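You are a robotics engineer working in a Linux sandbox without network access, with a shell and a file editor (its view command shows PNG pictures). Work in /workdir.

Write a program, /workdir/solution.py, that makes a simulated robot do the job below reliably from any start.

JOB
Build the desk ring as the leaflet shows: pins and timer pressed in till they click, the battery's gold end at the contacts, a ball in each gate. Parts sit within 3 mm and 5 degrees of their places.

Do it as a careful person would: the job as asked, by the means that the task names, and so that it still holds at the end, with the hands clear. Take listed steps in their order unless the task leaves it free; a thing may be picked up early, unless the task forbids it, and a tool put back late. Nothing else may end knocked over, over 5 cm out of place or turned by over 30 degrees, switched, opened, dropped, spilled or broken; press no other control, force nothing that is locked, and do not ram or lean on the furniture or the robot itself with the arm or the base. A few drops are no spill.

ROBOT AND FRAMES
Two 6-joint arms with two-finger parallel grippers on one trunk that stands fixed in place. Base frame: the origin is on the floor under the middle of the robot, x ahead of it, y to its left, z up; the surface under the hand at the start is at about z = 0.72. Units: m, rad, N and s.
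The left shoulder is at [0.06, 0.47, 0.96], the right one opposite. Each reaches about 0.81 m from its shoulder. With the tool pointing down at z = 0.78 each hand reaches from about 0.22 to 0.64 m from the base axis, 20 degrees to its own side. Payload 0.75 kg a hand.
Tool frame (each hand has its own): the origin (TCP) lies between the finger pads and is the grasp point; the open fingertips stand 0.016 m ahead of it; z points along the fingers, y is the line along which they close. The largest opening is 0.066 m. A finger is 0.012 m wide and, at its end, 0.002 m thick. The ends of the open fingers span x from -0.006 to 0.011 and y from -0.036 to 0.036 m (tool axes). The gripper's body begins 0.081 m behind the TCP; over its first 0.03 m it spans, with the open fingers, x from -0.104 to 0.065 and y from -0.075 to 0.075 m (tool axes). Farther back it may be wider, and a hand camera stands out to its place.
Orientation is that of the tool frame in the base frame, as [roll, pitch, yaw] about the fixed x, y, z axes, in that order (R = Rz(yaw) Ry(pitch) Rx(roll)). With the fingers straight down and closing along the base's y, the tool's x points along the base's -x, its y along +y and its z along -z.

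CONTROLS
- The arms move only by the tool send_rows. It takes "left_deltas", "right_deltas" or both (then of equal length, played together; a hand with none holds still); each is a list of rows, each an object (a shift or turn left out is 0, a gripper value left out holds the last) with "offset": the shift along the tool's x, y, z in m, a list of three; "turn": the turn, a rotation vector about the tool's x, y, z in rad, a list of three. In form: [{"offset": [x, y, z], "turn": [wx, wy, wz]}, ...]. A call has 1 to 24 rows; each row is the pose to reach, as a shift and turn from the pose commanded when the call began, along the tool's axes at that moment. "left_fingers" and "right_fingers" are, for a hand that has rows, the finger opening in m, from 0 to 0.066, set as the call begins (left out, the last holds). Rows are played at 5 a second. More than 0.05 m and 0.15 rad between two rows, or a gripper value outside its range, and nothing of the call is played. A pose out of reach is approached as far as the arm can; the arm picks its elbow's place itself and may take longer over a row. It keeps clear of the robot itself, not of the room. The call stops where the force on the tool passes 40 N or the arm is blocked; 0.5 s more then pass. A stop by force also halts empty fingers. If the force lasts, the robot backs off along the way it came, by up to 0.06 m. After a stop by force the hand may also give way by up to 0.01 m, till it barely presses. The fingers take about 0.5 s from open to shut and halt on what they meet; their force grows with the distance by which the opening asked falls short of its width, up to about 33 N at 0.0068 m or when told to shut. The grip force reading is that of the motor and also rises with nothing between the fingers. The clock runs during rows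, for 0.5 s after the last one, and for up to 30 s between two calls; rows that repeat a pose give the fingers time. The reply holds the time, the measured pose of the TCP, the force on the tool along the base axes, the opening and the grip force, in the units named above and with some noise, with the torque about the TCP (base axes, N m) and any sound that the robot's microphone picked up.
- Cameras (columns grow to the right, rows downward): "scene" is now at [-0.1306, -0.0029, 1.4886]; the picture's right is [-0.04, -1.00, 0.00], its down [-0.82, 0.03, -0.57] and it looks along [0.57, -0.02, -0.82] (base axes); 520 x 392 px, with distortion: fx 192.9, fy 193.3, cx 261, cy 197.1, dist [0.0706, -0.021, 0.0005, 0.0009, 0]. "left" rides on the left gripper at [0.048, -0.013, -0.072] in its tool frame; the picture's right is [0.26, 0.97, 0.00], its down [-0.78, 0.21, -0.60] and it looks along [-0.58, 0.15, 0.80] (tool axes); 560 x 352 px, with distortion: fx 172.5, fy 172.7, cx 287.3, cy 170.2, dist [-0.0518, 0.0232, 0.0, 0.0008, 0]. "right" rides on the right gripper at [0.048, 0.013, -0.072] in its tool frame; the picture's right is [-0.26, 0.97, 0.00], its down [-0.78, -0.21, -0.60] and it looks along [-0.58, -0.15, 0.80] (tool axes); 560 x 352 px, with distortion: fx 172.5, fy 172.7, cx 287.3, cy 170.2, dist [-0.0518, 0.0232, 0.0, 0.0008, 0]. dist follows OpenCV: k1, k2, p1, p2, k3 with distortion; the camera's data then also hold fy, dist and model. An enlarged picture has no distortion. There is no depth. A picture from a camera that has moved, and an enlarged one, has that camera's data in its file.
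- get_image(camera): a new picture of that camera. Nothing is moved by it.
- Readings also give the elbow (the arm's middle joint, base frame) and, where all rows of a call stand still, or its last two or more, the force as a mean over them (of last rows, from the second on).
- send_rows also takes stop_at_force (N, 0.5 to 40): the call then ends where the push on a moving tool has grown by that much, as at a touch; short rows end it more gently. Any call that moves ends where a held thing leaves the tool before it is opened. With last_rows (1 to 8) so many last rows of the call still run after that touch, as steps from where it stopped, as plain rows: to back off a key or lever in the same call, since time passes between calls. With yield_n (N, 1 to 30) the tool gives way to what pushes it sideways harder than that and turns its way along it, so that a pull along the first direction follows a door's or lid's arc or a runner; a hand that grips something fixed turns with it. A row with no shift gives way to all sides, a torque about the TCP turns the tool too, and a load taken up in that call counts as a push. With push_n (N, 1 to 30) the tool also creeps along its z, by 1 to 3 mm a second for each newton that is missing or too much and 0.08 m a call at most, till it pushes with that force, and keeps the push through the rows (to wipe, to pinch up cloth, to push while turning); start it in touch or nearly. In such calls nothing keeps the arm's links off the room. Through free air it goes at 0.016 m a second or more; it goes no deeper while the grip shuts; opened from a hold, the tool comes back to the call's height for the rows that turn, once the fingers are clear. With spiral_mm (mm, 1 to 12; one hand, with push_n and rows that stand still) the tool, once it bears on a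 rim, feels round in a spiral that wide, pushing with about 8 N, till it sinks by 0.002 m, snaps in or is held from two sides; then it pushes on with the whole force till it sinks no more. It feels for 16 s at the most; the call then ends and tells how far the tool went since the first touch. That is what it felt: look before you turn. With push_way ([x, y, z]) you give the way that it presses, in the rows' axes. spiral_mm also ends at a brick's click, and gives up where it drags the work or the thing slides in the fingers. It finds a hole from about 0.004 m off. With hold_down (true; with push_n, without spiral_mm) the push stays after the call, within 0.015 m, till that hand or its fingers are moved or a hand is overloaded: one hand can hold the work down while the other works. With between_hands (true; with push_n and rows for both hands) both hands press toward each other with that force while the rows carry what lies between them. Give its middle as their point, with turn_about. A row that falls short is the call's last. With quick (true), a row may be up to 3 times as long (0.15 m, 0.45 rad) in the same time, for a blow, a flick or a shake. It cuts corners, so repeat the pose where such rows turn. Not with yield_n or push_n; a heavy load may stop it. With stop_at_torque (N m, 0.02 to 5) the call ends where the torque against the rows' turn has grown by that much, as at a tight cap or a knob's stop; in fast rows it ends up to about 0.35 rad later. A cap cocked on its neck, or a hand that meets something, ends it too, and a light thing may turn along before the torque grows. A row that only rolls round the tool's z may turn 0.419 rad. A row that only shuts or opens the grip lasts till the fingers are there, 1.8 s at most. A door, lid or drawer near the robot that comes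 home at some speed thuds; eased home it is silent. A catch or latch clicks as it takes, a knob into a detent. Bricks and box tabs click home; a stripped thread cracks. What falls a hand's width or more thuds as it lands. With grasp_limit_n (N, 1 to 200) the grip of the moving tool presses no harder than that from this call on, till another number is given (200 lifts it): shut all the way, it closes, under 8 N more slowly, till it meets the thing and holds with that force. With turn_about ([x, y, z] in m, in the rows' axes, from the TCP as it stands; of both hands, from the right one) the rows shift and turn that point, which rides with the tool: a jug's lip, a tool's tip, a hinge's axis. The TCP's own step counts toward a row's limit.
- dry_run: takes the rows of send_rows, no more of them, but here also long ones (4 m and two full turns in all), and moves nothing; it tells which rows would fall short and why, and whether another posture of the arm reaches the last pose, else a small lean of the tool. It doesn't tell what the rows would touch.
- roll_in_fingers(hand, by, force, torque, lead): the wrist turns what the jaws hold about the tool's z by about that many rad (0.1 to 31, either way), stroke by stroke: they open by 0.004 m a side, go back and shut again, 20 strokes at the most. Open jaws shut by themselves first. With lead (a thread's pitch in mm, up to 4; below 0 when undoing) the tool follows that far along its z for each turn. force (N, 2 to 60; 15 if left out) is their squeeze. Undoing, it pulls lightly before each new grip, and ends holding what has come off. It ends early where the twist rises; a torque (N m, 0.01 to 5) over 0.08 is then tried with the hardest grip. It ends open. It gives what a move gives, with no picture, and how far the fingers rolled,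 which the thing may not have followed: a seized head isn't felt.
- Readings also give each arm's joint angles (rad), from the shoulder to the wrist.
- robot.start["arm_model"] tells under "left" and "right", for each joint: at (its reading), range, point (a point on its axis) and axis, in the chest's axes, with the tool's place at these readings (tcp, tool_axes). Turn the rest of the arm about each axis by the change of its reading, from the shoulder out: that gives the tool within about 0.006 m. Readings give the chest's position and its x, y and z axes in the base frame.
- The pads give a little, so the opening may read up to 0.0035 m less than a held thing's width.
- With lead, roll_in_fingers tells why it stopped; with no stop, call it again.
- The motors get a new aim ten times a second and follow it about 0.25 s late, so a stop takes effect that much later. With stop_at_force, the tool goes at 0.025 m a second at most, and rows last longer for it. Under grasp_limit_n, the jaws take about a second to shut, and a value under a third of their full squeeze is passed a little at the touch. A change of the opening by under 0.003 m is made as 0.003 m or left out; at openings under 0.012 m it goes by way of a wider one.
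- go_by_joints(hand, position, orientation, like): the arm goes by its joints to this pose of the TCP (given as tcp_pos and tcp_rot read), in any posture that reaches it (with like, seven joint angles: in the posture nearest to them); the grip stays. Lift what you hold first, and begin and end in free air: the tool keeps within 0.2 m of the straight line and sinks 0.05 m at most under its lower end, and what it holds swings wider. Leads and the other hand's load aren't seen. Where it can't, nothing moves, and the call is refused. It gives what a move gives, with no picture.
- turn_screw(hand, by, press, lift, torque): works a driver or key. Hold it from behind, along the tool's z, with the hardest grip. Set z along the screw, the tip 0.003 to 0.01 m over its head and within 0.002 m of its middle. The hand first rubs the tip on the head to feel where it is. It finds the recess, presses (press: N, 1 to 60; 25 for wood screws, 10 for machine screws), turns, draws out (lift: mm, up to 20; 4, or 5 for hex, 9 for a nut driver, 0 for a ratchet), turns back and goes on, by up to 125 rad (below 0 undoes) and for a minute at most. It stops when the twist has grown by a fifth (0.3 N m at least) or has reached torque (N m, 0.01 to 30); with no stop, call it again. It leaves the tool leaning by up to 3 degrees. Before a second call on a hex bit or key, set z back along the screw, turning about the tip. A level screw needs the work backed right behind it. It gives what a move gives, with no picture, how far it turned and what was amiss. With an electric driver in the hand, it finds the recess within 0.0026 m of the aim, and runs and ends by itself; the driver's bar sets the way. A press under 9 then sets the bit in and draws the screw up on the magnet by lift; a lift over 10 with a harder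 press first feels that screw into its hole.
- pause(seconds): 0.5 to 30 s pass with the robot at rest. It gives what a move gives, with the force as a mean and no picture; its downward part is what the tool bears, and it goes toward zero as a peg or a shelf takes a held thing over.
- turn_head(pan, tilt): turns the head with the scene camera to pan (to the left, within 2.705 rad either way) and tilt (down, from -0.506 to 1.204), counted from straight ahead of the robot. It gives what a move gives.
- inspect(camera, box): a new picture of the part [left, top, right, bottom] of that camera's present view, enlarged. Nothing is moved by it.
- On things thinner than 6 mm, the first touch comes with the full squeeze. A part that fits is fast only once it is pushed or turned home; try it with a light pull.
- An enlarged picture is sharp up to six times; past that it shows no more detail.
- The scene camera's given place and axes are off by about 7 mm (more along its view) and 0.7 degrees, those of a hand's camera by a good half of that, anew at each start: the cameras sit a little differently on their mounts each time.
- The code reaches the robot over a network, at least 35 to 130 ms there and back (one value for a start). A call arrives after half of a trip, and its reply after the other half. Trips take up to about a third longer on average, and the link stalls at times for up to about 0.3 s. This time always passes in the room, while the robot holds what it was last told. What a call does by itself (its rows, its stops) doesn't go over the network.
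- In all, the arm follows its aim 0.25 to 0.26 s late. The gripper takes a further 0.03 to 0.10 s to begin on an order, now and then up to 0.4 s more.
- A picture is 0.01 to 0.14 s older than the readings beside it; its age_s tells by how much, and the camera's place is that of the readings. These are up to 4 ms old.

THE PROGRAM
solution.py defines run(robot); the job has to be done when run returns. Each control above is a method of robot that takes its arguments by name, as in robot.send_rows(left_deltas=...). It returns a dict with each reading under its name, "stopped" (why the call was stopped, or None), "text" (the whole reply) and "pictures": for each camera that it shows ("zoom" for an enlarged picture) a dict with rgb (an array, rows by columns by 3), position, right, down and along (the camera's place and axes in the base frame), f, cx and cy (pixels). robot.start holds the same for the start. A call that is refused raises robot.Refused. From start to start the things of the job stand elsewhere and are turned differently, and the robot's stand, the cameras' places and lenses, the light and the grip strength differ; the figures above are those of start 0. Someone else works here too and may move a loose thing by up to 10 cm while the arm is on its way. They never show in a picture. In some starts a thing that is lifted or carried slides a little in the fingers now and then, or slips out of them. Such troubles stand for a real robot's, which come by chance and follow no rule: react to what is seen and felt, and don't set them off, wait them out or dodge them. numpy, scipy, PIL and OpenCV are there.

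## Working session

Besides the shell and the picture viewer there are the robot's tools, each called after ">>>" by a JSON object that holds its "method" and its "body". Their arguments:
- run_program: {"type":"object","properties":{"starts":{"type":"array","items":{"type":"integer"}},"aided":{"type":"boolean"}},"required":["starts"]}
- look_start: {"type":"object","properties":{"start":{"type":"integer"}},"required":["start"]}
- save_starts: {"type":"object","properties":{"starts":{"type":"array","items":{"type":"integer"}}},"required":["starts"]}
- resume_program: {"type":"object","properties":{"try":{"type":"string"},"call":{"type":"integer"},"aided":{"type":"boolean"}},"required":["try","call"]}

Start 0 reads:
time: 0.0
left_tcp_pos: [0.354, 0.0181, 0.972]
left_tcp_rot: [3.128, -0.007, 3.14]
left_contact_force: [1.2, -0.6, -0.3]
left_moment: [-0.01, 0.01, 0.0]
left_gripper_width: 0.0659
left_grasp_force: 0.0
left_joint angles: [0.995, 0.724, 0.0, 0.757, 0.0, 1.676, 0.991]
left_elbow: [0.1929, 0.2659, 1.1449]
right_tcp_pos: [0.4491, -0.3913, 1.0431]
right_tcp_rot: [-3.138, -0.012, -3.14]
right_contact_force: [0.4, -0.1, 1.4]
right_moment: [0.0, -0.01, 0.02]
right_gripper_width: 0.0659
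right_grasp_force: 0.0
right_joint angles: [0.199, 0.136, 0.0, 1.456, 0.0, 1.564, 0.197]
right_elbow: [0.1579, -0.4502, 1.249]
chest position: [-0.0001, -0.0001, 0.9599]
chest axes: [[1.0, 0.0, 0.0], [0.0, 1.0, 0.0], [0.0, 0.0, 1.0]]
head pan, tilt: [-0.038, 0.965]
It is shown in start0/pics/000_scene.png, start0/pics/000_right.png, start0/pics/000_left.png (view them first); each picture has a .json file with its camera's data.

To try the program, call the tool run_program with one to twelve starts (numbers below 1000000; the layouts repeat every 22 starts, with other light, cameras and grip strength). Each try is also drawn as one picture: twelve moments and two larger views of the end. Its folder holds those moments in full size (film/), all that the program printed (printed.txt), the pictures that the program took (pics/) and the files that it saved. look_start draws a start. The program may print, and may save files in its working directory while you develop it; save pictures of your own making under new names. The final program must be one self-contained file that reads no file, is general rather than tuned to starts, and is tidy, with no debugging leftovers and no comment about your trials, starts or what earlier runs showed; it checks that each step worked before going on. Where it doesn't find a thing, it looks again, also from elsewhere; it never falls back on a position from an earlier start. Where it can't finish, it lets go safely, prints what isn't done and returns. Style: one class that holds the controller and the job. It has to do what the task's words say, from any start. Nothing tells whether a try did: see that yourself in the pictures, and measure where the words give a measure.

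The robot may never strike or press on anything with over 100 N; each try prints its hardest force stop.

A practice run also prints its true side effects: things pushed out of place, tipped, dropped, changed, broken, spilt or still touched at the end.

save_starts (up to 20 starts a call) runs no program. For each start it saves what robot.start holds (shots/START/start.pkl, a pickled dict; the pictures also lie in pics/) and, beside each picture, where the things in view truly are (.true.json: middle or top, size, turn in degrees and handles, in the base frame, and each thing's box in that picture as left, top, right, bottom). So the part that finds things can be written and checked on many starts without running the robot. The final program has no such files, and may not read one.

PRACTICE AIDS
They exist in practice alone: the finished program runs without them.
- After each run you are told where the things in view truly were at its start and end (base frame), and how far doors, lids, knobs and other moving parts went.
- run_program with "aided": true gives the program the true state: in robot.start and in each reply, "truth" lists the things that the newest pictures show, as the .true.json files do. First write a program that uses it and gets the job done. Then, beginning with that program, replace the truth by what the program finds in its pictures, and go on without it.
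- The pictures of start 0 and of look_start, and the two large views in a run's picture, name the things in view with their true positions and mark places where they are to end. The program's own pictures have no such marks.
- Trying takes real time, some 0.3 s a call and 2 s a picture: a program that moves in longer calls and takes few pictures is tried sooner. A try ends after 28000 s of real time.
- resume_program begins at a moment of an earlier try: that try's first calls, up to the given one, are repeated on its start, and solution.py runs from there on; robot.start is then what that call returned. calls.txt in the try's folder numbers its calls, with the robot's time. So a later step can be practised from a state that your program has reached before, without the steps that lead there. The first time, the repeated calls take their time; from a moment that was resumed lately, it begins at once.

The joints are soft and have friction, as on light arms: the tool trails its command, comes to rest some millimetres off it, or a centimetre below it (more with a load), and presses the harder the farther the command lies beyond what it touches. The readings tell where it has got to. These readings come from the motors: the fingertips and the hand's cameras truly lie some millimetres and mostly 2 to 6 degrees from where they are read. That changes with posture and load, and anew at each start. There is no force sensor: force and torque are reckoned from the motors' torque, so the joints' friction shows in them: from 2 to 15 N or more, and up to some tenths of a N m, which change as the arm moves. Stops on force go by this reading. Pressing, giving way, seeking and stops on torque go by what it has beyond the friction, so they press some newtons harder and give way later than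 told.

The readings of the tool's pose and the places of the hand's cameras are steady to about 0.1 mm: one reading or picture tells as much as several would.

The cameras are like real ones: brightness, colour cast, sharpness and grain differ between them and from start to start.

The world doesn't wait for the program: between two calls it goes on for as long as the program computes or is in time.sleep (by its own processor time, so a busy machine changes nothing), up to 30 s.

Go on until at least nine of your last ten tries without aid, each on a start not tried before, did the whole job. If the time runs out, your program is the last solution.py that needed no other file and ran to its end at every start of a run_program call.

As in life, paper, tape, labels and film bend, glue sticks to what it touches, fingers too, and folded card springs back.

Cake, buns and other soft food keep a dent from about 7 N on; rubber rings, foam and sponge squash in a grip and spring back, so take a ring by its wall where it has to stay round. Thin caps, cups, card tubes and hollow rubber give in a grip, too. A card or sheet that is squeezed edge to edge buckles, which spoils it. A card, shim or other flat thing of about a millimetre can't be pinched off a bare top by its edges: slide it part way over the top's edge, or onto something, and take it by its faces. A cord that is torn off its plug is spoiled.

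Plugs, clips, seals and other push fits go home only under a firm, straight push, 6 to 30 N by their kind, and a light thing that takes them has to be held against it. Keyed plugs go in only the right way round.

```bash
cd /workdir; ls -laR . | head -60; nproc; free -g; python3 -c "import cv2, numpy, scipy; print(cv2.__version__, numpy.__version__, scipy.__version__)"
```

```text
.:
total 16
drwxr-xr-x  4 agent agent 4096 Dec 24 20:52 .
drwxr-xr-x 22 root  root  4096 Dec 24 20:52 ..
drwxr-xr-x  2 agent agent 4096 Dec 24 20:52 pics
drwxr-xr-x  3 agent agent 4096 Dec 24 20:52 start0

./pics:
total 8
drwxr-xr-x 2 agent agent 4096 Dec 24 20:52 .
drwxr-xr-x 4 agent agent 4096 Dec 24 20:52 ..

./start0:
total 12
drwxr-xr-x 3 agent agent 4096 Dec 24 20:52 .
drwxr-xr-x 4 agent agent 4096 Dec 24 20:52 ..
drwxr-xr-x 2 agent agent 4096 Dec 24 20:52 pics

./start0/pics:
total 864
drwxr-xr-x 2 agent agent   4096 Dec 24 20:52 .
drwxr-xr-x 3 agent agent   4096 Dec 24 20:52 ..
-rw-r--r-- 1 agent agent    272 Jan  1  1970 000_left.json
-rw-r--r-- 1 agent agent 261563 Jan  1  1970 000_left.png
-rw-r--r-- 1 agent agent    276 Jan  1  1970 000_right.json
-rw-r--r-- 1 agent agent 302458 Jan  1  1970 000_right.png
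-rw-r--r-- 1 agent agent    276 Jan  1  1970 000_scene.json
-rw-r--r-- 1 agent agent 297738 Jan  1  1970 000_scene.png
2
               total        used        free      shared  buff/cache   available
Mem:               3           0           3           0           0           3
Swap:              0           0           0
4.12.0 2.3.5 1.16.1
```

View /workdir/start0/pics/000_scene.png

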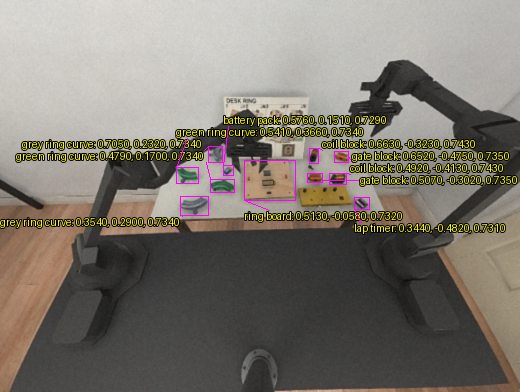

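View /workdir/start0/pics/000_left.png

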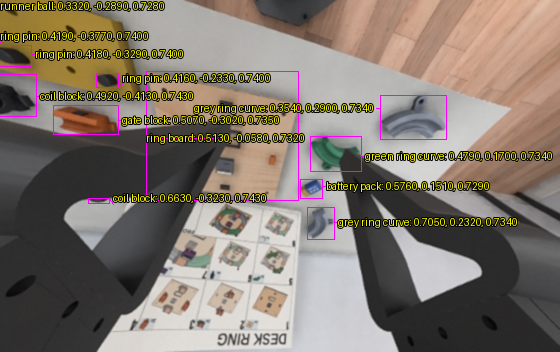

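View /workdir/start0/pics/000_right.png

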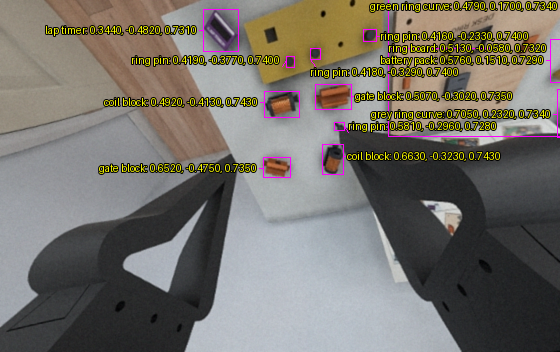

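>>> {"method": "save_starts", "body": {"starts": [0,1,2,3,4,5,6,7,8,9,10,11,12,13,14,15,16,17,18,19]}}

```text
shots/0: start.pkl, pics/000_scene.true.json, pics/000_right.true.json, pics/000_left.true.json
shots/1: start.pkl, pics/000_scene.true.json, pics/000_right.true.json, pics/000_left.true.json
shots/2: start.pkl, pics/000_scene.true.json, pics/000_right.true.json, pics/000_left.true.json
shots/3: start.pkl, pics/000_scene.true.json, pics/000_right.true.json, pics/000_left.true.json
shots/4: start.pkl, pics/000_scene.true.json, pics/000_right.true.json, pics/000_left.true.json
shots/5: start.pkl, pics/000_scene.true.json, pics/000_right.true.json, pics/000_left.true.json
shots/6: start.pkl, pics/000_scene.true.json, pics/000_right.true.json, pics/000_left.true.json
shots/7: start.pkl, pics/000_scene.true.json, pics/000_right.true.json, pics/000_left.true.json
shots/8: start.pkl, pics/000_scene.true.json, pics/000_right.true.json, pics/000_left.true.json
shots/9: start.pkl, pics/000_scene.true.json, pics/000_right.true.json, pics/000_left.true.json
shots/10: start.pkl, pics/000_scene.true.json, pics/000_right.true.json, pics/000_left.true.json
shots/11: start.pkl, pics/000_scene.true.json, pics/000_right.true.json, pics/000_left.true.json
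shots/12: start.pkl, pics/000_scene.true.json, pics/000_right.true.json, pics/000_left.true.json
shots/13: start.pkl, pics/000_scene.true.json, pics/000_right.true.json, pics/000_left.true.json
shots/14: start.pkl, pics/000_scene.true.json, pics/000_right.true.json, pics/000_left.true.json
shots/15: start.pkl, pics/000_scene.true.json, pics/000_right.true.json, pics/000_left.true.json
shots/16: start.pkl, pics/000_scene.true.json, pics/000_right.true.json, pics/000_left.true.json
shots/17: start.pkl, pics/000_scene.true.json, pics/000_right.true.json, pics/000_left.true.json
shots/18: start.pkl, pics/000_scene.true.json, pics/000_right.true.json, pics/000_left.true.json
shots/19: start.pkl, pics/000_scene.true.json, pics/000_right.true.json, pics/000_left.true.json
```

>>> {"method": "look_start", "body": {"start": 1}}

```text
time: 0.0
left_tcp_pos: [0.3363, 0.1113, 0.9855]
left_tcp_rot: [3.133, -0.007, 3.14]
left_contact_force: [0.5, 0.5, 0.6]
left_moment: [-0.01, 0.03, 0.02]
left_gripper_width: 0.0659
left_grasp_force: 0.0
left_joint angles: [0.915, 0.344, 0.0, 1.351, 0.0, 1.457, 0.911]
left_elbow: [0.1558, 0.3462, 1.222]
right_tcp_pos: [0.3186, -0.1546, 1.0335]
right_tcp_rot: [-3.131, -0.007, -3.14]
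right_contact_force: [-0.5, -1.4, 0.3]
right_moment: [0.03, -0.03, -0.01]
right_gripper_width: 0.0659
right_grasp_force: 0.0
right_joint angles: [0.883, 0.175, 0.0, 1.436, 0.0, 1.545, 0.881]
right_elbow: [0.1301, -0.384, 1.2449]
chest position: [-0.0, -0.0, 0.9599]
chest axes: [[1.0, 0.0, 0.0], [0.0, 1.0, 0.0], [0.0, 0.0, 1.0]]
head pan, tilt: [0.18, 0.747]
pictures: runs/002_start1/pics/000_scene.png, runs/002_start1/pics/000_right.png, runs/002_start1/pics/000_left.png
```

```bash
cd /workdir; cat start0/pics/*.json
```

```text
{"position": [0.3059, 0.0039, 1.0448], "right": [-0.2555, 0.9666, 0.0157], "down": [0.781, 0.1968, 0.5928], "along": [0.5698, 0.1637, -0.8052], "f": 172.5, "cx": 287.3, "cy": 170.2, "fy": 172.7, "dist": [-0.0518, 0.0232, 0.0, 0.0008, 0], "model": "radial", "age_s": 0.096}{"position": [0.4018, -0.3791, 1.1163], "right": [0.2537, 0.9673, -0.0061], "down": [0.7842, -0.2019, 0.5867], "along": [0.5663, -0.1535, -0.8098], "f": 172.5, "cx": 287.3, "cy": 170.2, "fy": 172.7, "dist": [-0.0518, 0.0232, 0.0, 0.0008, 0], "model": "radial", "age_s": 0.099}{"position": [-0.1306, -0.0029, 1.4886], "right": [-0.0378, -0.9993, 0.0], "down": [-0.8211, 0.0311, -0.57], "along": [0.5696, -0.0216, -0.8217], "f": 192.9, "cx": 261.0, "cy": 197.1, "fy": 193.3, "dist": [0.0706, -0.021, 0.0005, 0.0009, 0], "model": "radial", "age_s": 0.113}
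```

```bash
cd /workdir; python3 -m json.tool shots/0/pics/000_scene.true.json | head -150; python3 - <<'E'
import pickle
d=pickle.load(open('shots/0/start.pkl','rb'))
for k,v in d.items():
    if k!='pictures': print(k, v)
for k,v in d['pictures'].items(): print(k,{a:(b if a!='rgb' else b.shape) for a,b in v.items()})
E
```

```text
{
    "time_s": 0.0,
    "things": [
        {
            "name": "ring board",
            "centre": [
                0.513,
                -0.058,
                0.732
            ],
            "size": [
                0.244,
                0.244,
                0.024
            ],
            "yaw": -88.0,
            "tilt": 0,
            "foot_top_z": [
                0.72,
                0.744
            ],
            "box": [
                244,
                160,
                295,
                200
            ]
        },
        {
            "name": "coil block",
            "centre": [
                0.663,
                -0.323,
                0.743
            ],
            "size": [
                0.074,
                0.036,
                0.047
            ],
            "yaw": -24.0,
            "tilt": 0,
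            "foot_top_z": [
                0.72,
                0.767
            ],
            "box": [
                309,
                148,
                318,
                163
            ]
        },
        {
            "name": "gate block",
            "centre": [
                0.507,
                -0.302,
                0.735
            ],
            "size": [
                0.074,
                0.042,
                0.029
            ],
            "yaw": -94.0,
            "tilt": 0,
            "foot_top_z": [
                0.72,
                0.749
            ],
            "box": [
                307,
                173,
                322,
                182
            ]
        },
        {
            "name": "coil block",
            "centre": [
                0.492,
                -0.413,
                0.743
            ],
            "size": [
                0.074,
                0.036,
                0.047
            ],
            "yaw": -90.0,
            "tilt": 0,
            "foot_top_z": [
                0.72,
                0.767
            ],
            "box": [
                329,
                173,
                346,
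                184
            ]
        },
        {
            "name": "gate block",
            "centre": [
                0.652,
                -0.475,
                0.735
            ],
            "size": [
                0.074,
                0.042,
                0.029
            ],
            "yaw": 59.0,
            "tilt": 0,
            "foot_top_z": [
                0.72,
                0.749
            ],
            "box": [
                334,
                151,
                348,
                162
            ]
        },
        {
            "name": "grey ring curve",
            "centre": [
                0.354,
                0.29,
                0.734
            ],
            "size": [
                0.124,
                0.078,
                0.029
            ],
            "yaw": 103.0,
            "tilt": 0,
            "foot_top_z": [
                0.72,
                0.749
            ],
            "box": [
                180,
                196,
                208,
stopped None
text time: 0.0
left_tcp_pos: [0.354, 0.0181, 0.972]
left_tcp_rot: [3.128, -0.007, 3.14]
left_contact_force: [1.2, -0.6, -0.3]
left_moment: [-0.01, 0.01, 0.0]
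left_gripper_width: 0.0659
left_grasp_force: 0.0
left_joint angles: [0.995, 0.724, 0.0, 0.757, 0.0, 1.676, 0.991]
left_elbow: [0.1929, 0.2659, 1.1449]
right_tcp_pos: [0.4491, -0.3913, 1.0431]
right_tcp_rot: [-3.138, -0.012, -3.14]
right_contact_force: [0.4, -0.1, 1.4]
right_moment: [0.0, -0.01, 0.02]
right_gripper_width: 0.0659
right_grasp_force: 0.0
right_joint angles: [0.199, 0.136, 0.0, 1.456, 0.0, 1.564, 0.197]
right_elbow: [0.1579, -0.4502, 1.249]
chest position: [-0.0001, -0.0001, 0.9599]
chest axes: [[1.0, 0.0, 0.0], [0.0, 1.0, 0.0], [0.0, 0.0, 1.0]]
head pan, tilt: [-0.038, 0.965]
time 0.0
left_tcp_pos [0.354, 0.0181, 0.972]
left_tcp_rot [3.128, -0.007, 3.14]
left_contact_force [1.2, -0.6, -0.3]
left_moment [-0.01, 0.01, 0.0]
left_gripper_width 0.0659
left_grasp_force 0.0
left_joint angles [0.995, 0.724, 0.0, 0.757, 0.0, 1.676, 0.991]
left_elbow [0.1929, 0.2659, 1.1449]
right_tcp_pos [0.4491, -0.3913, 1.0431]
right_tcp_rot [-3.138, -0.012, -3.14]
right_contact_force [0.4, -0.1, 1.4]
right_moment [0.0, -0.01, 0.02]
right_gripper_width 0.0659
right_grasp_force 0.0
right_joint angles [0.199, 0.136, 0.0, 1.456, 0.0, 1.564, 0.197]
right_elbow [0.1579, -0.4502, 1.249]
chest position [-0.0001, -0.0001, 0.9599]
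chest axes [[1.0, 0.0, 0.0], [0.0, 1.0, 0.0], [0.0, 0.0, 1.0]]
head pan, tilt [-0.038, 0.965]
arm_model {'left': {'at': [0.99449, 0.72466, 0.0, 0.75765, -0.00035, 1.67552, 0.99222], 'range': [[-3.05433, 3.05433], [-1.81514, 1.22173], [0.0, 0.0], [0.03491, 3.10669], [-3.05433, 3.05433], [-1.8326, 2.19911], [-3.05433, 3.05433]], 'point': [[0.06, 0.47, -0.048], [0.06, 0.47, 0.0], [0.06, 0.47, 0.0], [0.1927, 0.2659, 0.1851], [0.3012, 0.0988, 0.2028], [0.3555, 0.0153, 0.2116], [0.3546, 0.0168, 0.1069]], 'axis': [[0.0, 0.0, -1.0], [0.8385, 0.545, 0.0], [0.0, 0.0, 0.0], [0.8385, 0.545, 0.0], [-0.5428, 0.8352, -0.0883], [0.8384, 0.545, 0.0004], [0.0085, -0.0138, 0.9999]], 'slides': [False, False, False, False, False, False, False], 'tcp': [0.3539, 0.0181, 0.0119], 'tool_axes': [[-1.0, 0.0014, 0.0077], [0.0015, 0.9999, 0.0138], [-0.0077, 0.0138, -0.9999]]}, 'right': {'at': [0.19967, 0.13614, 0.0, 1.45508, -0.00035, 1.56416, 0.19775], 'range': [[-3.05433, 3.05433], [-1.81514, 1.22173], [0.0, 0.0], [0.03491, 3.10669], [-3.05433, 3.05433], [-1.8326, 2.19911], [-3.05433, 3.05433]], 'point': [[0.06, -0.47, -0.0481], [0.06, -0.47, 0.0], [0.06, -0.47, 0.0], [0.1577, -0.4502, 0.2891], [0.3537, -0.4106, 0.2851], [0.4517, -0.3907, 0.283], [0.4503, -0.391, 0.1783]], 'axis': [[0.0, 0.0, 1.0], [-0.1984, 0.9801, 0.0], [0.0, 0.0, 0.0], [-0.1984, 0.9801, 0.0], [0.9799, 0.1983, -0.0204], [-0.1984, 0.9801, -0.0004], [-0.0134, -0.0031, -0.9999]], 'slides': [False, False, False, False, False, False, False], 'tcp': [0.4491, -0.3913, 0.0833], 'tool_axes': [[-0.9999, -0.0012, 0.0126], [-0.0013, 1.0, -0.0031], [-0.0126, -0.0031, -0.9999]]}}
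scene {'position': array([-0.1306, -0.0029,  1.4886]), 'right': array([-0.0378, -0.9993,  0.    ]), 'down': array([-0.8211,  0.0311, -0.57  ]), 'along': array([ 0.5696, -0.0216, -0.8217]), 'f': 192.9, 'cx': 261.0, 'cy': 197.1, 'fy': 193.3, 'dist': array([ 0.0706, -0.021 ,  0.0005,  0.0009,  0.    ]), 'model': 'radial', 'age_s': 0.113, 'rgb': (392, 520, 3)}
right {'position': array([ 0.4018, -0.3791,  1.1163]), 'right': array([ 0.2537,  0.9673, -0.0061]), 'down': array([ 0.7842, -0.2019,  0.5867]), 'along': array([ 0.5663, -0.1535, -0.8098]), 'f': 172.5, 'cx': 287.3, 'cy': 170.2, 'fy': 172.7, 'dist': array([-0.0518,  0.0232,  0.    ,  0.0008,  0.    ]), 'model': 'radial', 'age_s': 0.099, 'rgb': (352, 560, 3)}
left {'position': array([0.3059, 0.0039, 1.0448]), 'right': array([-0.2555,  0.9666,  0.0157]), 'down': array([0.781 , 0.1968, 0.5928]), 'along': array([ 0.5698,  0.1637, -0.8052]), 'f': 172.5, 'cx': 287.3, 'cy': 170.2, 'fy': 172.7, 'dist': array([-0.0518,  0.0232,  0.    ,  0.0008,  0.    ]), 'model': 'radial', 'age_s': 0.096, 'rgb': (352, 560, 3)}
```

View /workdir/runs/002_start1/pics/000_scene.png

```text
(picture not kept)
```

View /workdir/runs/002_start1/pics/000_right.png

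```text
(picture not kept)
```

```bash
cd /workdir; python3 - <<'E'
import json
for s in range(20):
    seen={}
    keys=set()
    for c in ['scene','left','right']:
        d=json.load(open(f'shots/{s}/pics/000_{c}.true.json'))
        for t in d['things']:
            seen[(t['name'],tuple(t.get('centre',t.get('top',[]))))]=t
            keys|=set(t)
    print('---',s,keys if s<2 else '', [k for k in d if k not in('things','time_s')])
    for k in sorted(seen):
        t=seen[k]
        if s<6 or t['name'] in ('ring board',): print('  ',{a:b for a,b in t.items() if a not in('box',)})
E
```

```text
--- 0 {'box', 'tilt', 'name', 'size', 'yaw', 'centre', 'foot_top_z'} []
   {'name': 'battery pack', 'centre': [0.576, 0.151, 0.729], 'size': [0.048, 0.026, 0.018], 'yaw': -41.0, 'tilt': 0, 'foot_top_z': [0.72, 0.738]}
   {'name': 'coil block', 'centre': [0.492, -0.413, 0.743], 'size': [0.074, 0.036, 0.047], 'yaw': -90.0, 'tilt': 0, 'foot_top_z': [0.72, 0.767]}
   {'name': 'coil block', 'centre': [0.663, -0.323, 0.743], 'size': [0.074, 0.036, 0.047], 'yaw': -24.0, 'tilt': 0, 'foot_top_z': [0.72, 0.767]}
   {'name': 'gate block', 'centre': [0.507, -0.302, 0.735], 'size': [0.074, 0.042, 0.029], 'yaw': -94.0, 'tilt': 0, 'foot_top_z': [0.72, 0.749]}
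   {'name': 'gate block', 'centre': [0.652, -0.475, 0.735], 'size': [0.074, 0.042, 0.029], 'yaw': 59.0, 'tilt': 0, 'foot_top_z': [0.72, 0.749]}
   {'name': 'green ring curve', 'centre': [0.479, 0.17, 0.734], 'size': [0.124, 0.078, 0.029], 'yaw': -97.0, 'tilt': 0, 'foot_top_z': [0.72, 0.749]}
   {'name': 'green ring curve', 'centre': [0.541, 0.366, 0.734], 'size': [0.124, 0.078, 0.029], 'yaw': 66.0, 'tilt': 0, 'foot_top_z': [0.72, 0.749]}
   {'name': 'grey ring curve', 'centre': [0.354, 0.29, 0.734], 'size': [0.124, 0.078, 0.029], 'yaw': 103.0, 'tilt': 0, 'foot_top_z': [0.72, 0.749]}
   {'name': 'grey ring curve', 'centre': [0.705, 0.232, 0.734], 'size': [0.124, 0.078, 0.029], 'yaw': 6.0, 'tilt': 0, 'foot_top_z': [0.72, 0.749]}
   {'name': 'lap timer', 'centre': [0.344, -0.482, 0.731], 'size': [0.046, 0.036, 0.023], 'yaw': 28.0, 'tilt': 0, 'foot_top_z': [0.72, 0.743]}
   {'name': 'ring board', 'centre': [0.513, -0.058, 0.732], 'size': [0.244, 0.244, 0.024], 'yaw': -88.0, 'tilt': 0, 'foot_top_z': [0.72, 0.744]}
   {'name': 'ring pin', 'centre': [0.416, -0.233, 0.74], 'size': [0.016, 0.016, 0.033], 'yaw': -89.0, 'tilt': 0, 'foot_top_z': [0.723, 0.756]}
   {'name': 'ring pin', 'centre': [0.418, -0.329, 0.74], 'size': [0.016, 0.016, 0.033], 'yaw': -89.0, 'tilt': 0, 'foot_top_z': [0.723, 0.756]}
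   {'name': 'ring pin', 'centre': [0.419, -0.377, 0.74], 'size': [0.016, 0.016, 0.033], 'yaw': -89.0, 'tilt': 0, 'foot_top_z': [0.723, 0.756]}
   {'name': 'ring pin', 'centre': [0.581, -0.296, 0.728], 'size': [0.016, 0.016, 0.033], 'yaw': -145.0, 'tilt': 90, 'foot_top_z': [0.72, 0.736]}
   {'name': 'runner ball', 'centre': [0.332, -0.289, 0.728], 'size': [0.016, 0.016, 0.016], 'yaw': 8.0, 'tilt': 0, 'foot_top_z': [0.72, 0.736]}
--- 1 {'box', 'tilt', 'name', 'size', 'yaw', 'centre', 'foot_top_z'} []
   {'name': 'battery pack', 'centre': [0.386, 0.547, 0.729], 'size': [0.048, 0.026, 0.018], 'yaw': 108.0, 'tilt': 0, 'foot_top_z': [0.72, 0.738]}
   {'name': 'coil block', 'centre': [0.66, -0.148, 0.743], 'size': [0.074, 0.036, 0.047], 'yaw': -28.0, 'tilt': 0, 'foot_top_z': [0.72, 0.767]}
   {'name': 'coil block', 'centre': [0.69, -0.323, 0.743], 'size': [0.074, 0.036, 0.047], 'yaw': -55.0, 'tilt': 0, 'foot_top_z': [0.72, 0.767]}
   {'name': 'gate block', 'centre': [0.577, -0.123, 0.735], 'size': [0.074, 0.042, 0.029], 'yaw': -81.0, 'tilt': 0, 'foot_top_z': [0.72, 0.749]}
   {'name': 'gate block', 'centre': [0.585, -0.272, 0.735], 'size': [0.074, 0.042, 0.029], 'yaw': 146.0, 'tilt': 0, 'foot_top_z': [0.72, 0.749]}
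   {'name': 'green ring curve', 'centre': [0.546, 0.324, 0.734], 'size': [0.124, 0.078, 0.029], 'yaw': -98.0, 'tilt': 0, 'foot_top_z': [0.72, 0.749]}
   {'name': 'green ring curve', 'centre': [0.613, 0.526, 0.734], 'size': [0.124, 0.078, 0.029], 'yaw': -108.0, 'tilt': 0, 'foot_top_z': [0.72, 0.749]}
   {'name': 'grey ring curve', 'centre': [0.443, 0.363, 0.734], 'size': [0.124, 0.078, 0.029], 'yaw': 90.0, 'tilt': 0, 'foot_top_z': [0.72, 0.749]}
   {'name': 'grey ring curve', 'centre': [0.654, 0.325, 0.734], 'size': [0.124, 0.078, 0.029], 'yaw': 85.0, 'tilt': 0, 'foot_top_z': [0.72, 0.749]}
   {'name': 'ring board', 'centre': [0.556, 0.105, 0.732], 'size': [0.244, 0.244, 0.024], 'yaw': -83.0, 'tilt': 0, 'foot_top_z': [0.72, 0.744]}
   {'name': 'ring pin', 'centre': [0.466, -0.171, 0.74], 'size': [0.016, 0.016, 0.033], 'yaw': -89.0, 'tilt': 0, 'foot_top_z': [0.723, 0.756]}
   {'name': 'ring pin', 'centre': [0.516, -0.162, 0.728], 'size': [0.016, 0.016, 0.033], 'yaw': 131.0, 'tilt': 90, 'foot_top_z': [0.72, 0.736]}
   {'name': 'ring pin', 'centre': [0.52, -0.095, 0.728], 'size': [0.016, 0.016, 0.033], 'yaw': -97.0, 'tilt': 90, 'foot_top_z': [0.72, 0.736]}
   {'name': 'ring pin', 'centre': [0.581, -0.348, 0.728], 'size': [0.016, 0.016, 0.033], 'yaw': -94.0, 'tilt': 90, 'foot_top_z': [0.72, 0.736]}
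   {'name': 'runner ball', 'centre': [0.408, -0.173, 0.748], 'size': [0.016, 0.016, 0.016], 'yaw': -28.0, 'tilt': 0, 'foot_top_z': [0.74, 0.756]}
   {'name': 'runner ball', 'centre': [0.414, -0.1, 0.747], 'size': [0.016, 0.016, 0.016], 'yaw': -89.0, 'tilt': 0, 'foot_top_z': [0.739, 0.755]}
--- 2  []
   {'name': 'battery pack', 'centre': [0.376, 0.1, 0.729], 'size': [0.048, 0.026, 0.018], 'yaw': 107.0, 'tilt': 0, 'foot_top_z': [0.72, 0.738]}
   {'name': 'coil block', 'centre': [0.658, -0.129, 0.743], 'size': [0.074, 0.036, 0.047], 'yaw': -78.0, 'tilt': 0, 'foot_top_z': [0.72, 0.767]}
   {'name': 'coil block', 'centre': [0.711, -0.238, 0.743], 'size': [0.074, 0.036, 0.047], 'yaw': -49.0, 'tilt': 0, 'foot_top_z': [0.72, 0.767]}
   {'name': 'gate block', 'centre': [0.588, -0.161, 0.735], 'size': [0.074, 0.042, 0.029], 'yaw': -95.0, 'tilt': 0, 'foot_top_z': [0.72, 0.749]}
   {'name': 'gate block', 'centre': [0.589, -0.332, 0.735], 'size': [0.074, 0.042, 0.029], 'yaw': 153.0, 'tilt': 0, 'foot_top_z': [0.72, 0.749]}
   {'name': 'green ring curve', 'centre': [0.556, 0.35, 0.734], 'size': [0.124, 0.078, 0.029], 'yaw': 113.0, 'tilt': 0, 'foot_top_z': [0.72, 0.749]}
   {'name': 'green ring curve', 'centre': [0.615, 0.543, 0.734], 'size': [0.124, 0.078, 0.029], 'yaw': -164.0, 'tilt': 0, 'foot_top_z': [0.72, 0.749]}
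   {'name': 'grey ring curve', 'centre': [0.395, 0.384, 0.734], 'size': [0.124, 0.078, 0.029], 'yaw': 56.0, 'tilt': 0, 'foot_top_z': [0.72, 0.749]}
   {'name': 'grey ring curve', 'centre': [0.761, 0.387, 0.734], 'size': [0.124, 0.078, 0.029], 'yaw': -35.0, 'tilt': 0, 'foot_top_z': [0.72, 0.749]}
   {'name': 'ring board', 'centre': [0.571, 0.113, 0.732], 'size': [0.244, 0.244, 0.024], 'yaw': -84.0, 'tilt': 0, 'foot_top_z': [0.72, 0.744]}
   {'name': 'ring pin', 'centre': [0.397, 0.031, 0.728], 'size': [0.016, 0.016, 0.033], 'yaw': 127.0, 'tilt': 90, 'foot_top_z': [0.72, 0.736]}
   {'name': 'ring pin', 'centre': [0.476, -0.195, 0.74], 'size': [0.016, 0.016, 0.033], 'yaw': -92.0, 'tilt': 0, 'foot_top_z': [0.723, 0.756]}
   {'name': 'ring pin', 'centre': [0.478, -0.147, 0.74], 'size': [0.016, 0.016, 0.033], 'yaw': -92.0, 'tilt': 0, 'foot_top_z': [0.723, 0.756]}
   {'name': 'ring pin', 'centre': [0.597, -0.261, 0.728], 'size': [0.016, 0.016, 0.033], 'yaw': -79.0, 'tilt': 90, 'foot_top_z': [0.72, 0.736]}
   {'name': 'runner ball', 'centre': [0.364, -0.065, 0.728], 'size': [0.016, 0.016, 0.016], 'yaw': 61.0, 'tilt': 0, 'foot_top_z': [0.72, 0.736]}
   {'name': 'runner ball', 'centre': [0.37, -0.196, 0.728], 'size': [0.016, 0.016, 0.016], 'yaw': -152.0, 'tilt': 0, 'foot_top_z': [0.72, 0.736]}
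--- 3  []
   {'name': 'battery pack', 'centre': [0.368, 0.454, 0.729], 'size': [0.048, 0.026, 0.018], 'yaw': -107.0, 'tilt': 0, 'foot_top_z': [0.72, 0.738]}
   {'name': 'coil block', 'centre': [0.645, -0.242, 0.743], 'size': [0.074, 0.036, 0.047], 'yaw': 131.0, 'tilt': 0, 'foot_top_z': [0.72, 0.767]}
   {'name': 'coil block', 'centre': [0.693, -0.337, 0.743], 'size': [0.074, 0.036, 0.047], 'yaw': 144.0, 'tilt': 0, 'foot_top_z': [0.72, 0.767]}
   {'name': 'gate block', 'centre': [0.543, -0.285, 0.735], 'size': [0.074, 0.042, 0.029], 'yaw': 66.0, 'tilt': 0, 'foot_top_z': [0.72, 0.749]}
   {'name': 'gate block', 'centre': [0.564, -0.14, 0.735], 'size': [0.074, 0.042, 0.029], 'yaw': -85.0, 'tilt': 0, 'foot_top_z': [0.72, 0.749]}
   {'name': 'green ring curve', 'centre': [0.481, 0.284, 0.734], 'size': [0.124, 0.078, 0.029], 'yaw': -94.0, 'tilt': 0, 'foot_top_z': [0.72, 0.749]}
   {'name': 'green ring curve', 'centre': [0.598, 0.472, 0.734], 'size': [0.124, 0.078, 0.029], 'yaw': 128.0, 'tilt': 0, 'foot_top_z': [0.72, 0.749]}
   {'name': 'grey ring curve', 'centre': [0.368, 0.282, 0.734], 'size': [0.124, 0.078, 0.029], 'yaw': -76.0, 'tilt': 0, 'foot_top_z': [0.72, 0.749]}
   {'name': 'grey ring curve', 'centre': [0.585, 0.288, 0.734], 'size': [0.124, 0.078, 0.029], 'yaw': 87.0, 'tilt': 0, 'foot_top_z': [0.72, 0.749]}
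   {'name': 'ring board', 'centre': [0.476, 0.052, 0.732], 'size': [0.244, 0.244, 0.024], 'yaw': -90.0, 'tilt': 0, 'foot_top_z': [0.72, 0.744]}
   {'name': 'ring pin', 'centre': [0.41, -0.171, 0.74], 'size': [0.016, 0.016, 0.033], 'yaw': -95.0, 'tilt': 0, 'foot_top_z': [0.723, 0.756]}
   {'name': 'ring pin', 'centre': [0.465, -0.287, 0.728], 'size': [0.016, 0.016, 0.033], 'yaw': 45.0, 'tilt': 90, 'foot_top_z': [0.72, 0.736]}
   {'name': 'ring pin', 'centre': [0.47, -0.148, 0.728], 'size': [0.016, 0.016, 0.033], 'yaw': -99.0, 'tilt': 90, 'foot_top_z': [0.72, 0.736]}
   {'name': 'ring pin', 'centre': [0.533, -0.366, 0.728], 'size': [0.016, 0.016, 0.033], 'yaw': -20.0, 'tilt': 90, 'foot_top_z': [0.72, 0.736]}
   {'name': 'runner ball', 'centre': [0.321, -0.22, 0.728], 'size': [0.016, 0.016, 0.016], 'yaw': -52.0, 'tilt': 0, 'foot_top_z': [0.72, 0.736]}
   {'name': 'runner ball', 'centre': [0.356, -0.201, 0.748], 'size': [0.016, 0.016, 0.016], 'yaw': 150.0, 'tilt': 0, 'foot_top_z': [0.74, 0.756]}
--- 4  []
   {'name': 'battery pack', 'centre': [0.29, 0.463, 0.729], 'size': [0.048, 0.026, 0.018], 'yaw': -13.0, 'tilt': 0, 'foot_top_z': [0.72, 0.738]}
   {'name': 'coil block', 'centre': [0.509, -0.299, 0.743], 'size': [0.074, 0.036, 0.047], 'yaw': 2.0, 'tilt': 0, 'foot_top_z': [0.72, 0.767]}
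   {'name': 'coil block', 'centre': [0.633, -0.172, 0.743], 'size': [0.074, 0.036, 0.047], 'yaw': -102.0, 'tilt': 0, 'foot_top_z': [0.72, 0.767]}
   {'name': 'gate block', 'centre': [0.459, -0.217, 0.735], 'size': [0.074, 0.042, 0.029], 'yaw': -94.0, 'tilt': 0, 'foot_top_z': [0.72, 0.749]}
   {'name': 'gate block', 'centre': [0.502, -0.121, 0.735], 'size': [0.074, 0.042, 0.029], 'yaw': -121.0, 'tilt': 0, 'foot_top_z': [0.72, 0.749]}
   {'name': 'green ring curve', 'centre': [0.465, 0.538, 0.734], 'size': [0.124, 0.078, 0.029], 'yaw': 87.0, 'tilt': 0, 'foot_top_z': [0.72, 0.749]}
   {'name': 'green ring curve', 'centre': [0.475, 0.351, 0.734], 'size': [0.124, 0.078, 0.029], 'yaw': -104.0, 'tilt': 0, 'foot_top_z': [0.72, 0.749]}
   {'name': 'grey ring curve', 'centre': [0.334, 0.324, 0.734], 'size': [0.124, 0.078, 0.029], 'yaw': -80.0, 'tilt': 0, 'foot_top_z': [0.72, 0.749]}
   {'name': 'grey ring curve', 'centre': [0.658, 0.414, 0.734], 'size': [0.124, 0.078, 0.029], 'yaw': -69.0, 'tilt': 0, 'foot_top_z': [0.72, 0.749]}
   {'name': 'ring board', 'centre': [0.45, 0.113, 0.732], 'size': [0.244, 0.244, 0.024], 'yaw': -89.0, 'tilt': 0, 'foot_top_z': [0.72, 0.744]}
   {'name': 'ring pin', 'centre': [0.37, -0.181, 0.74], 'size': [0.016, 0.016, 0.033], 'yaw': -90.0, 'tilt': 0, 'foot_top_z': [0.723, 0.756]}
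   {'name': 'ring pin', 'centre': [0.37, -0.133, 0.74], 'size': [0.016, 0.016, 0.033], 'yaw': -90.0, 'tilt': 0, 'foot_top_z': [0.723, 0.756]}
   {'name': 'ring pin', 'centre': [0.425, -0.067, 0.728], 'size': [0.016, 0.016, 0.033], 'yaw': 14.0, 'tilt': 90, 'foot_top_z': [0.72, 0.736]}
   {'name': 'ring pin', 'centre': [0.522, -0.216, 0.728], 'size': [0.016, 0.016, 0.033], 'yaw': 53.0, 'tilt': 90, 'foot_top_z': [0.72, 0.736]}
   {'name': 'runner ball', 'centre': [0.259, -0.123, 0.728], 'size': [0.016, 0.016, 0.016], 'yaw': -8.0, 'tilt': 0, 'foot_top_z': [0.72, 0.736]}
   {'name': 'runner ball', 'centre': [0.274, -0.015, 0.728], 'size': [0.016, 0.016, 0.016], 'yaw': 40.0, 'tilt': 0, 'foot_top_z': [0.72, 0.736]}
--- 5  []
   {'name': 'battery pack', 'centre': [0.446, 0.28, 0.729], 'size': [0.048, 0.026, 0.018], 'yaw': 0.0, 'tilt': 0, 'foot_top_z': [0.72, 0.738]}
   {'name': 'coil block', 'centre': [0.579, -0.264, 0.743], 'size': [0.074, 0.036, 0.047], 'yaw': -179.0, 'tilt': 0, 'foot_top_z': [0.72, 0.767]}
   {'name': 'coil block', 'centre': [0.702, -0.414, 0.743], 'size': [0.074, 0.036, 0.047], 'yaw': -122.0, 'tilt': 0, 'foot_top_z': [0.72, 0.767]}
   {'name': 'gate block', 'centre': [0.502, -0.461, 0.735], 'size': [0.074, 0.042, 0.029], 'yaw': -177.0, 'tilt': 0, 'foot_top_z': [0.72, 0.749]}
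   {'name': 'gate block', 'centre': [0.547, -0.341, 0.735], 'size': [0.074, 0.042, 0.029], 'yaw': -105.0, 'tilt': 0, 'foot_top_z': [0.72, 0.749]}
   {'name': 'green ring curve', 'centre': [0.44, 0.399, 0.734], 'size': [0.124, 0.078, 0.029], 'yaw': 23.0, 'tilt': 0, 'foot_top_z': [0.72, 0.749]}
   {'name': 'green ring curve', 'centre': [0.577, 0.376, 0.734], 'size': [0.124, 0.078, 0.029], 'yaw': 95.0, 'tilt': 0, 'foot_top_z': [0.72, 0.749]}
   {'name': 'grey ring curve', 'centre': [0.432, 0.198, 0.734], 'size': [0.124, 0.078, 0.029], 'yaw': 166.0, 'tilt': 0, 'foot_top_z': [0.72, 0.749]}
   {'name': 'grey ring curve', 'centre': [0.591, 0.15, 0.734], 'size': [0.124, 0.078, 0.029], 'yaw': -63.0, 'tilt': 0, 'foot_top_z': [0.72, 0.749]}
   {'name': 'ring board', 'centre': [0.514, -0.065, 0.732], 'size': [0.244, 0.244, 0.024], 'yaw': -92.0, 'tilt': 0, 'foot_top_z': [0.72, 0.744]}
   {'name': 'ring pin', 'centre': [0.421, -0.244, 0.74], 'size': [0.016, 0.016, 0.033], 'yaw': -89.0, 'tilt': 0, 'foot_top_z': [0.723, 0.756]}
   {'name': 'ring pin', 'centre': [0.422, -0.34, 0.74], 'size': [0.016, 0.016, 0.033], 'yaw': -89.0, 'tilt': 0, 'foot_top_z': [0.723, 0.756]}
   {'name': 'ring pin', 'centre': [0.422, -0.292, 0.74], 'size': [0.016, 0.016, 0.033], 'yaw': -89.0, 'tilt': 0, 'foot_top_z': [0.723, 0.756]}
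   {'name': 'ring pin', 'centre': [0.423, -0.388, 0.74], 'size': [0.016, 0.016, 0.033], 'yaw': -89.0, 'tilt': 0, 'foot_top_z': [0.723, 0.756]}
   {'name': 'runner ball', 'centre': [0.325, -0.305, 0.728], 'size': [0.016, 0.016, 0.016], 'yaw': 25.0, 'tilt': 0, 'foot_top_z': [0.72, 0.736]}
   {'name': 'runner ball', 'centre': [0.34, -0.184, 0.728], 'size': [0.016, 0.016, 0.016], 'yaw': -8.0, 'tilt': 0, 'foot_top_z': [0.72, 0.736]}
--- 6  []
   {'name': 'ring board', 'centre': [0.516, -0.063, 0.732], 'size': [0.244, 0.244, 0.024], 'yaw': -87.0, 'tilt': 0, 'foot_top_z': [0.72, 0.744]}
--- 7  []
   {'name': 'ring board', 'centre': [0.445, 0.0, 0.732], 'size': [0.244, 0.244, 0.024], 'yaw': -90.0, 'tilt': 0, 'foot_top_z': [0.72, 0.744]}
--- 8  []
   {'name': 'ring board', 'centre': [0.408, -0.084, 0.732], 'size': [0.244, 0.244, 0.024], 'yaw': 0.0, 'tilt': 0, 'foot_top_z': [0.72, 0.744]}
--- 9  []
   {'name': 'ring board', 'centre': [0.559, 0.0, 0.732], 'size': [0.244, 0.244, 0.024], 'yaw': -93.0, 'tilt': 0, 'foot_top_z': [0.72, 0.744]}
--- 10  []
   {'name': 'ring board', 'centre': [0.552, -0.009, 0.732], 'size': [0.244, 0.244, 0.024], 'yaw': -88.0, 'tilt': 0, 'foot_top_z': [0.72, 0.744]}
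--- 11  []
   {'name': 'ring board', 'centre': [0.536, 0.108, 0.732], 'size': [0.244, 0.244, 0.024], 'yaw': -89.0, 'tilt': 0, 'foot_top_z': [0.72, 0.744]}
--- 12  []
   {'name': 'ring board', 'centre': [0.437, -0.104, 0.732], 'size': [0.244, 0.244, 0.024], 'yaw': -7.0, 'tilt': 0, 'foot_top_z': [0.72, 0.744]}
--- 13  []
   {'name': 'ring board', 'centre': [0.445, -0.1, 0.732], 'size': [0.244, 0.244, 0.024], 'yaw': -90.0, 'tilt': 0, 'foot_top_z': [0.72, 0.744]}
--- 14  []
   {'name': 'ring board', 'centre': [0.456, 0.013, 0.732], 'size': [0.244, 0.244, 0.024], 'yaw': -88.0, 'tilt': 0, 'foot_top_z': [0.72, 0.744]}
--- 15  []
   {'name': 'ring board', 'centre': [0.454, -0.036, 0.732], 'size': [0.244, 0.244, 0.024], 'yaw': -88.0, 'tilt': 0, 'foot_top_z': [0.72, 0.744]}
--- 16  []
   {'name': 'ring board', 'centre': [0.495, 0.0, 0.732], 'size': [0.244, 0.244, 0.024], 'yaw': -90.0, 'tilt': 0, 'foot_top_z': [0.72, 0.744]}
--- 17  []
   {'name': 'ring board', 'centre': [0.5, -0.038, 0.732], 'size': [0.244, 0.244, 0.024], 'yaw': -87.0, 'tilt': 0, 'foot_top_z': [0.72, 0.744]}
--- 18  []
   {'name': 'ring board', 'centre': [0.458, 0.006, 0.732], 'size': [0.244, 0.244, 0.024], 'yaw': 5.0, 'tilt': 0, 'foot_top_z': [0.72, 0.744]}
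--- 19  []
   {'name': 'ring board', 'centre': [0.536, -0.006, 0.732], 'size': [0.244, 0.244, 0.024], 'yaw': -86.0, 'tilt': 0, 'foot_top_z': [0.72, 0.744]}
```

```bash
cd /workdir; cat > solution.py <<'E'
import numpy as np
from scipy.spatial.transform import Rotation as Rot

def run(robot):
    r = robot.go_by_joints(hand="left", position=[0.3,0.62,1.05], orientation=[np.pi,0,np.pi])
    print(r['text'])
    r = robot.go_by_joints(hand="right", position=[0.3,-0.62,1.05], orientation=[np.pi,0,np.pi])
    print(r['text'])
    print(r.keys())
    r = robot.turn_head(pan=0.0, tilt=0.8)
    print(r['text'])
    r = robot.get_image(camera="scene")
    print(r['text'])
    print(r.get('truth'))
    for box in ([220,120,310,190],[220,120,265,155],[220,180,310,250],[140,170,230,240],[300,170,390,240],[300,200,390,270]):
        r = robot.inspect(camera="scene", box=box)
        print(r['text'], {k:(v if k!='rgb' else v.shape) for k,v in r['pictures']['zoom'].items()})
E
```

```text
(no output)
```

>>> {"method": "run_program", "body": {"starts": [0], "aided": true}}

```text
start 0: the program ran to its end; ended at 6 s after 10 calls; force stops 0; side effects: none; picture: runs/003_start0/film.png
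truly, at the start (base frame, m): ring board middle [0.513, -0.058, 0.732], turned -88.0 degrees; coil block middle [0.663, -0.323, 0.743], turned -24.0 degrees; gate block middle [0.507, -0.302, 0.735], turned -94.0 degrees; coil block middle [0.492, -0.413, 0.743], turned -90.0 degrees; gate block middle [0.652, -0.475, 0.735], turned 59.0 degrees; grey ring curve middle [0.354, 0.29, 0.734], turned 103.0 degrees; green ring curve middle [0.479, 0.17, 0.734], turned -97.0 degrees; grey ring curve middle [0.705, 0.232, 0.734], turned 6.0 degrees; green ring curve middle [0.541, 0.366, 0.734], turned 66.0 degrees; runner ball middle [0.332, -0.289, 0.728], turned 8.0 degrees; battery pack middle [0.576, 0.151, 0.729], turned -41.0 degrees; ring pin middle [0.416, -0.233, 0.74], turned -89.0 degrees; ring pin middle [0.581, -0.296, 0.728], turned -145.0 degrees; ring pin middle [0.418, -0.329, 0.74], turned -89.0 degrees; ring pin middle [0.419, -0.377, 0.74], turned -89.0 degrees; lap timer middle [0.344, -0.482, 0.731], turned 28.0 degrees
truly, at the end (base frame, m): ring board middle [0.513, -0.058, 0.732], turned -88.0 degrees; coil block middle [0.663, -0.323, 0.743], turned -24.0 degrees; gate block middle [0.507, -0.302, 0.735], turned -94.0 degrees; coil block middle [0.492, -0.413, 0.743], turned -90.0 degrees; gate block middle [0.652, -0.475, 0.735], turned 59.0 degrees; grey ring curve middle [0.354, 0.29, 0.734], turned 103.0 degrees; green ring curve middle [0.479, 0.17, 0.734], turned -97.0 degrees; grey ring curve middle [0.705, 0.232, 0.734], turned 6.0 degrees; green ring curve middle [0.541, 0.366, 0.734], turned 66.0 degrees; runner ball middle [0.308, -0.24, 0.728], turned 101.0 degrees; runner ball middle [0.332, -0.289, 0.728], turned 8.0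 degrees; battery pack middle [0.576, 0.151, 0.729], turned -41.0 degrees; ring pin middle [0.416, -0.233, 0.74], turned -89.0 degrees; ring pin middle [0.581, -0.296, 0.728], turned -145.0 degrees; ring pin middle [0.418, -0.329, 0.74], turned -89.0 degrees; ring pin middle [0.419, -0.377, 0.74], turned -89.0 degrees
op_z': [0.723, 0.756]}, {'name': 'ring pin', 'centre': [0.581, -0.296, 0.728], 'size': [0.016, 0.016, 0.033], 'yaw': -145.0, 'tilt': 90, 'foot_top_z': [0.72, 0.736]}, {'name': 'ring pin', 'centre': [0.418, -0.329, 0.74], 'size': [0.016, 0.016, 0.033], 'yaw': -89.0, 'tilt': 0, 'foot_top_z': [0.723, 0.756]}, {'name': 'ring pin', 'centre': [0.419, -0.377, 0.74], 'size': [0.016, 0.016, 0.033], 'yaw': -89.0, 'tilt': 0, 'foot_top_z': [0.723, 0.756]}, {'name': 'lap timer', 'centre': [0.344, -0.482, 0.731], 'size': [0.046, 0.036, 0.023], 'yaw': 28.0, 'tilt': 0, 'foot_top_z': [0.72, 0.743]}]
5.67 times; it has an f, cx and cy of its own {'position': array([-1.2070e-01,  1.0000e-04,  1.5021e+00]), 'right': array([ 0.0014, -1.    ,  0.    ]), 'down': array([-0.7171, -0.001 , -0.697 ]), 'along': array([ 0.697 ,  0.001 , -0.7171]), 'f': 1093.4, 'cx': 237.6, 'cy': 431.7, 'age_s': 0.094, 'rgb': (392, 520, 3)}
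11.38 times; it has an f, cx and cy of its own {'position': array([-1.2070e-01,  1.0000e-04,  1.5021e+00]), 'right': array([ 0.0014, -1.    ,  0.    ]), 'down': array([-0.7171, -0.001 , -0.697 ]), 'along': array([ 0.697 ,  0.001 , -0.7171]), 'f': 2194.4, 'cx': 469.2, 'cy': 866.5, 'age_s': 0.108, 'rgb': (392, 520, 3)}
5.63 times; it has an f, cx and cy of its own {'position': array([-1.2070e-01,  1.0000e-04,  1.5021e+00]), 'right': array([ 0.0014, -1.    ,  0.    ]), 'down': array([-0.7171, -0.001 , -0.697 ]), 'along': array([ 0.697 ,  0.001 , -0.7171]), 'f': 1086.1, 'cx': 237.8, 'cy': 96.1, 'age_s': 0.101, 'rgb': (392, 520, 3)}
5.63 times; it has an f, cx and cy of its own {'position': array([-1.2070e-01,  1.0000e-04,  1.5021e+00]), 'right': array([ 0.0014, -1.    ,  0.    ]), 'down': array([-0.7171, -0.001 , -0.697 ]), 'along': array([ 0.697 ,  0.001 , -0.7171]), 'f': 1086.1, 'cx': 680.1, 'cy': 151.6, 'age_s': 0.114, 'rgb': (392, 520, 3)}
5.64 times; it has an f, cx and cy of its own {'position': array([-1.2070e-01,  1.0000e-04,  1.5021e+00]), 'right': array([ 0.0014, -1.    ,  0.    ]), 'down': array([-0.7171, -0.001 , -0.697 ]), 'along': array([ 0.697 ,  0.001 , -0.7171]), 'f': 1087.3, 'cx': -203.0, 'cy': 151.7, 'age_s': 0.104, 'rgb': (392, 520, 3)}
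5.67 times; it has an f, cx and cy of its own {'position': array([-1.2070e-01,  1.0000e-04,  1.5021e+00]), 'right': array([ 0.0014, -1.    ,  0.    ]), 'down': array([-0.7171, -0.001 , -0.697 ]), 'along': array([ 0.697 ,  0.001 , -0.7171]), 'f': 1093.4, 'cx': -205.0, 'cy': -15.7, 'age_s': 0.118, 'rgb': (392, 520, 3)}
```

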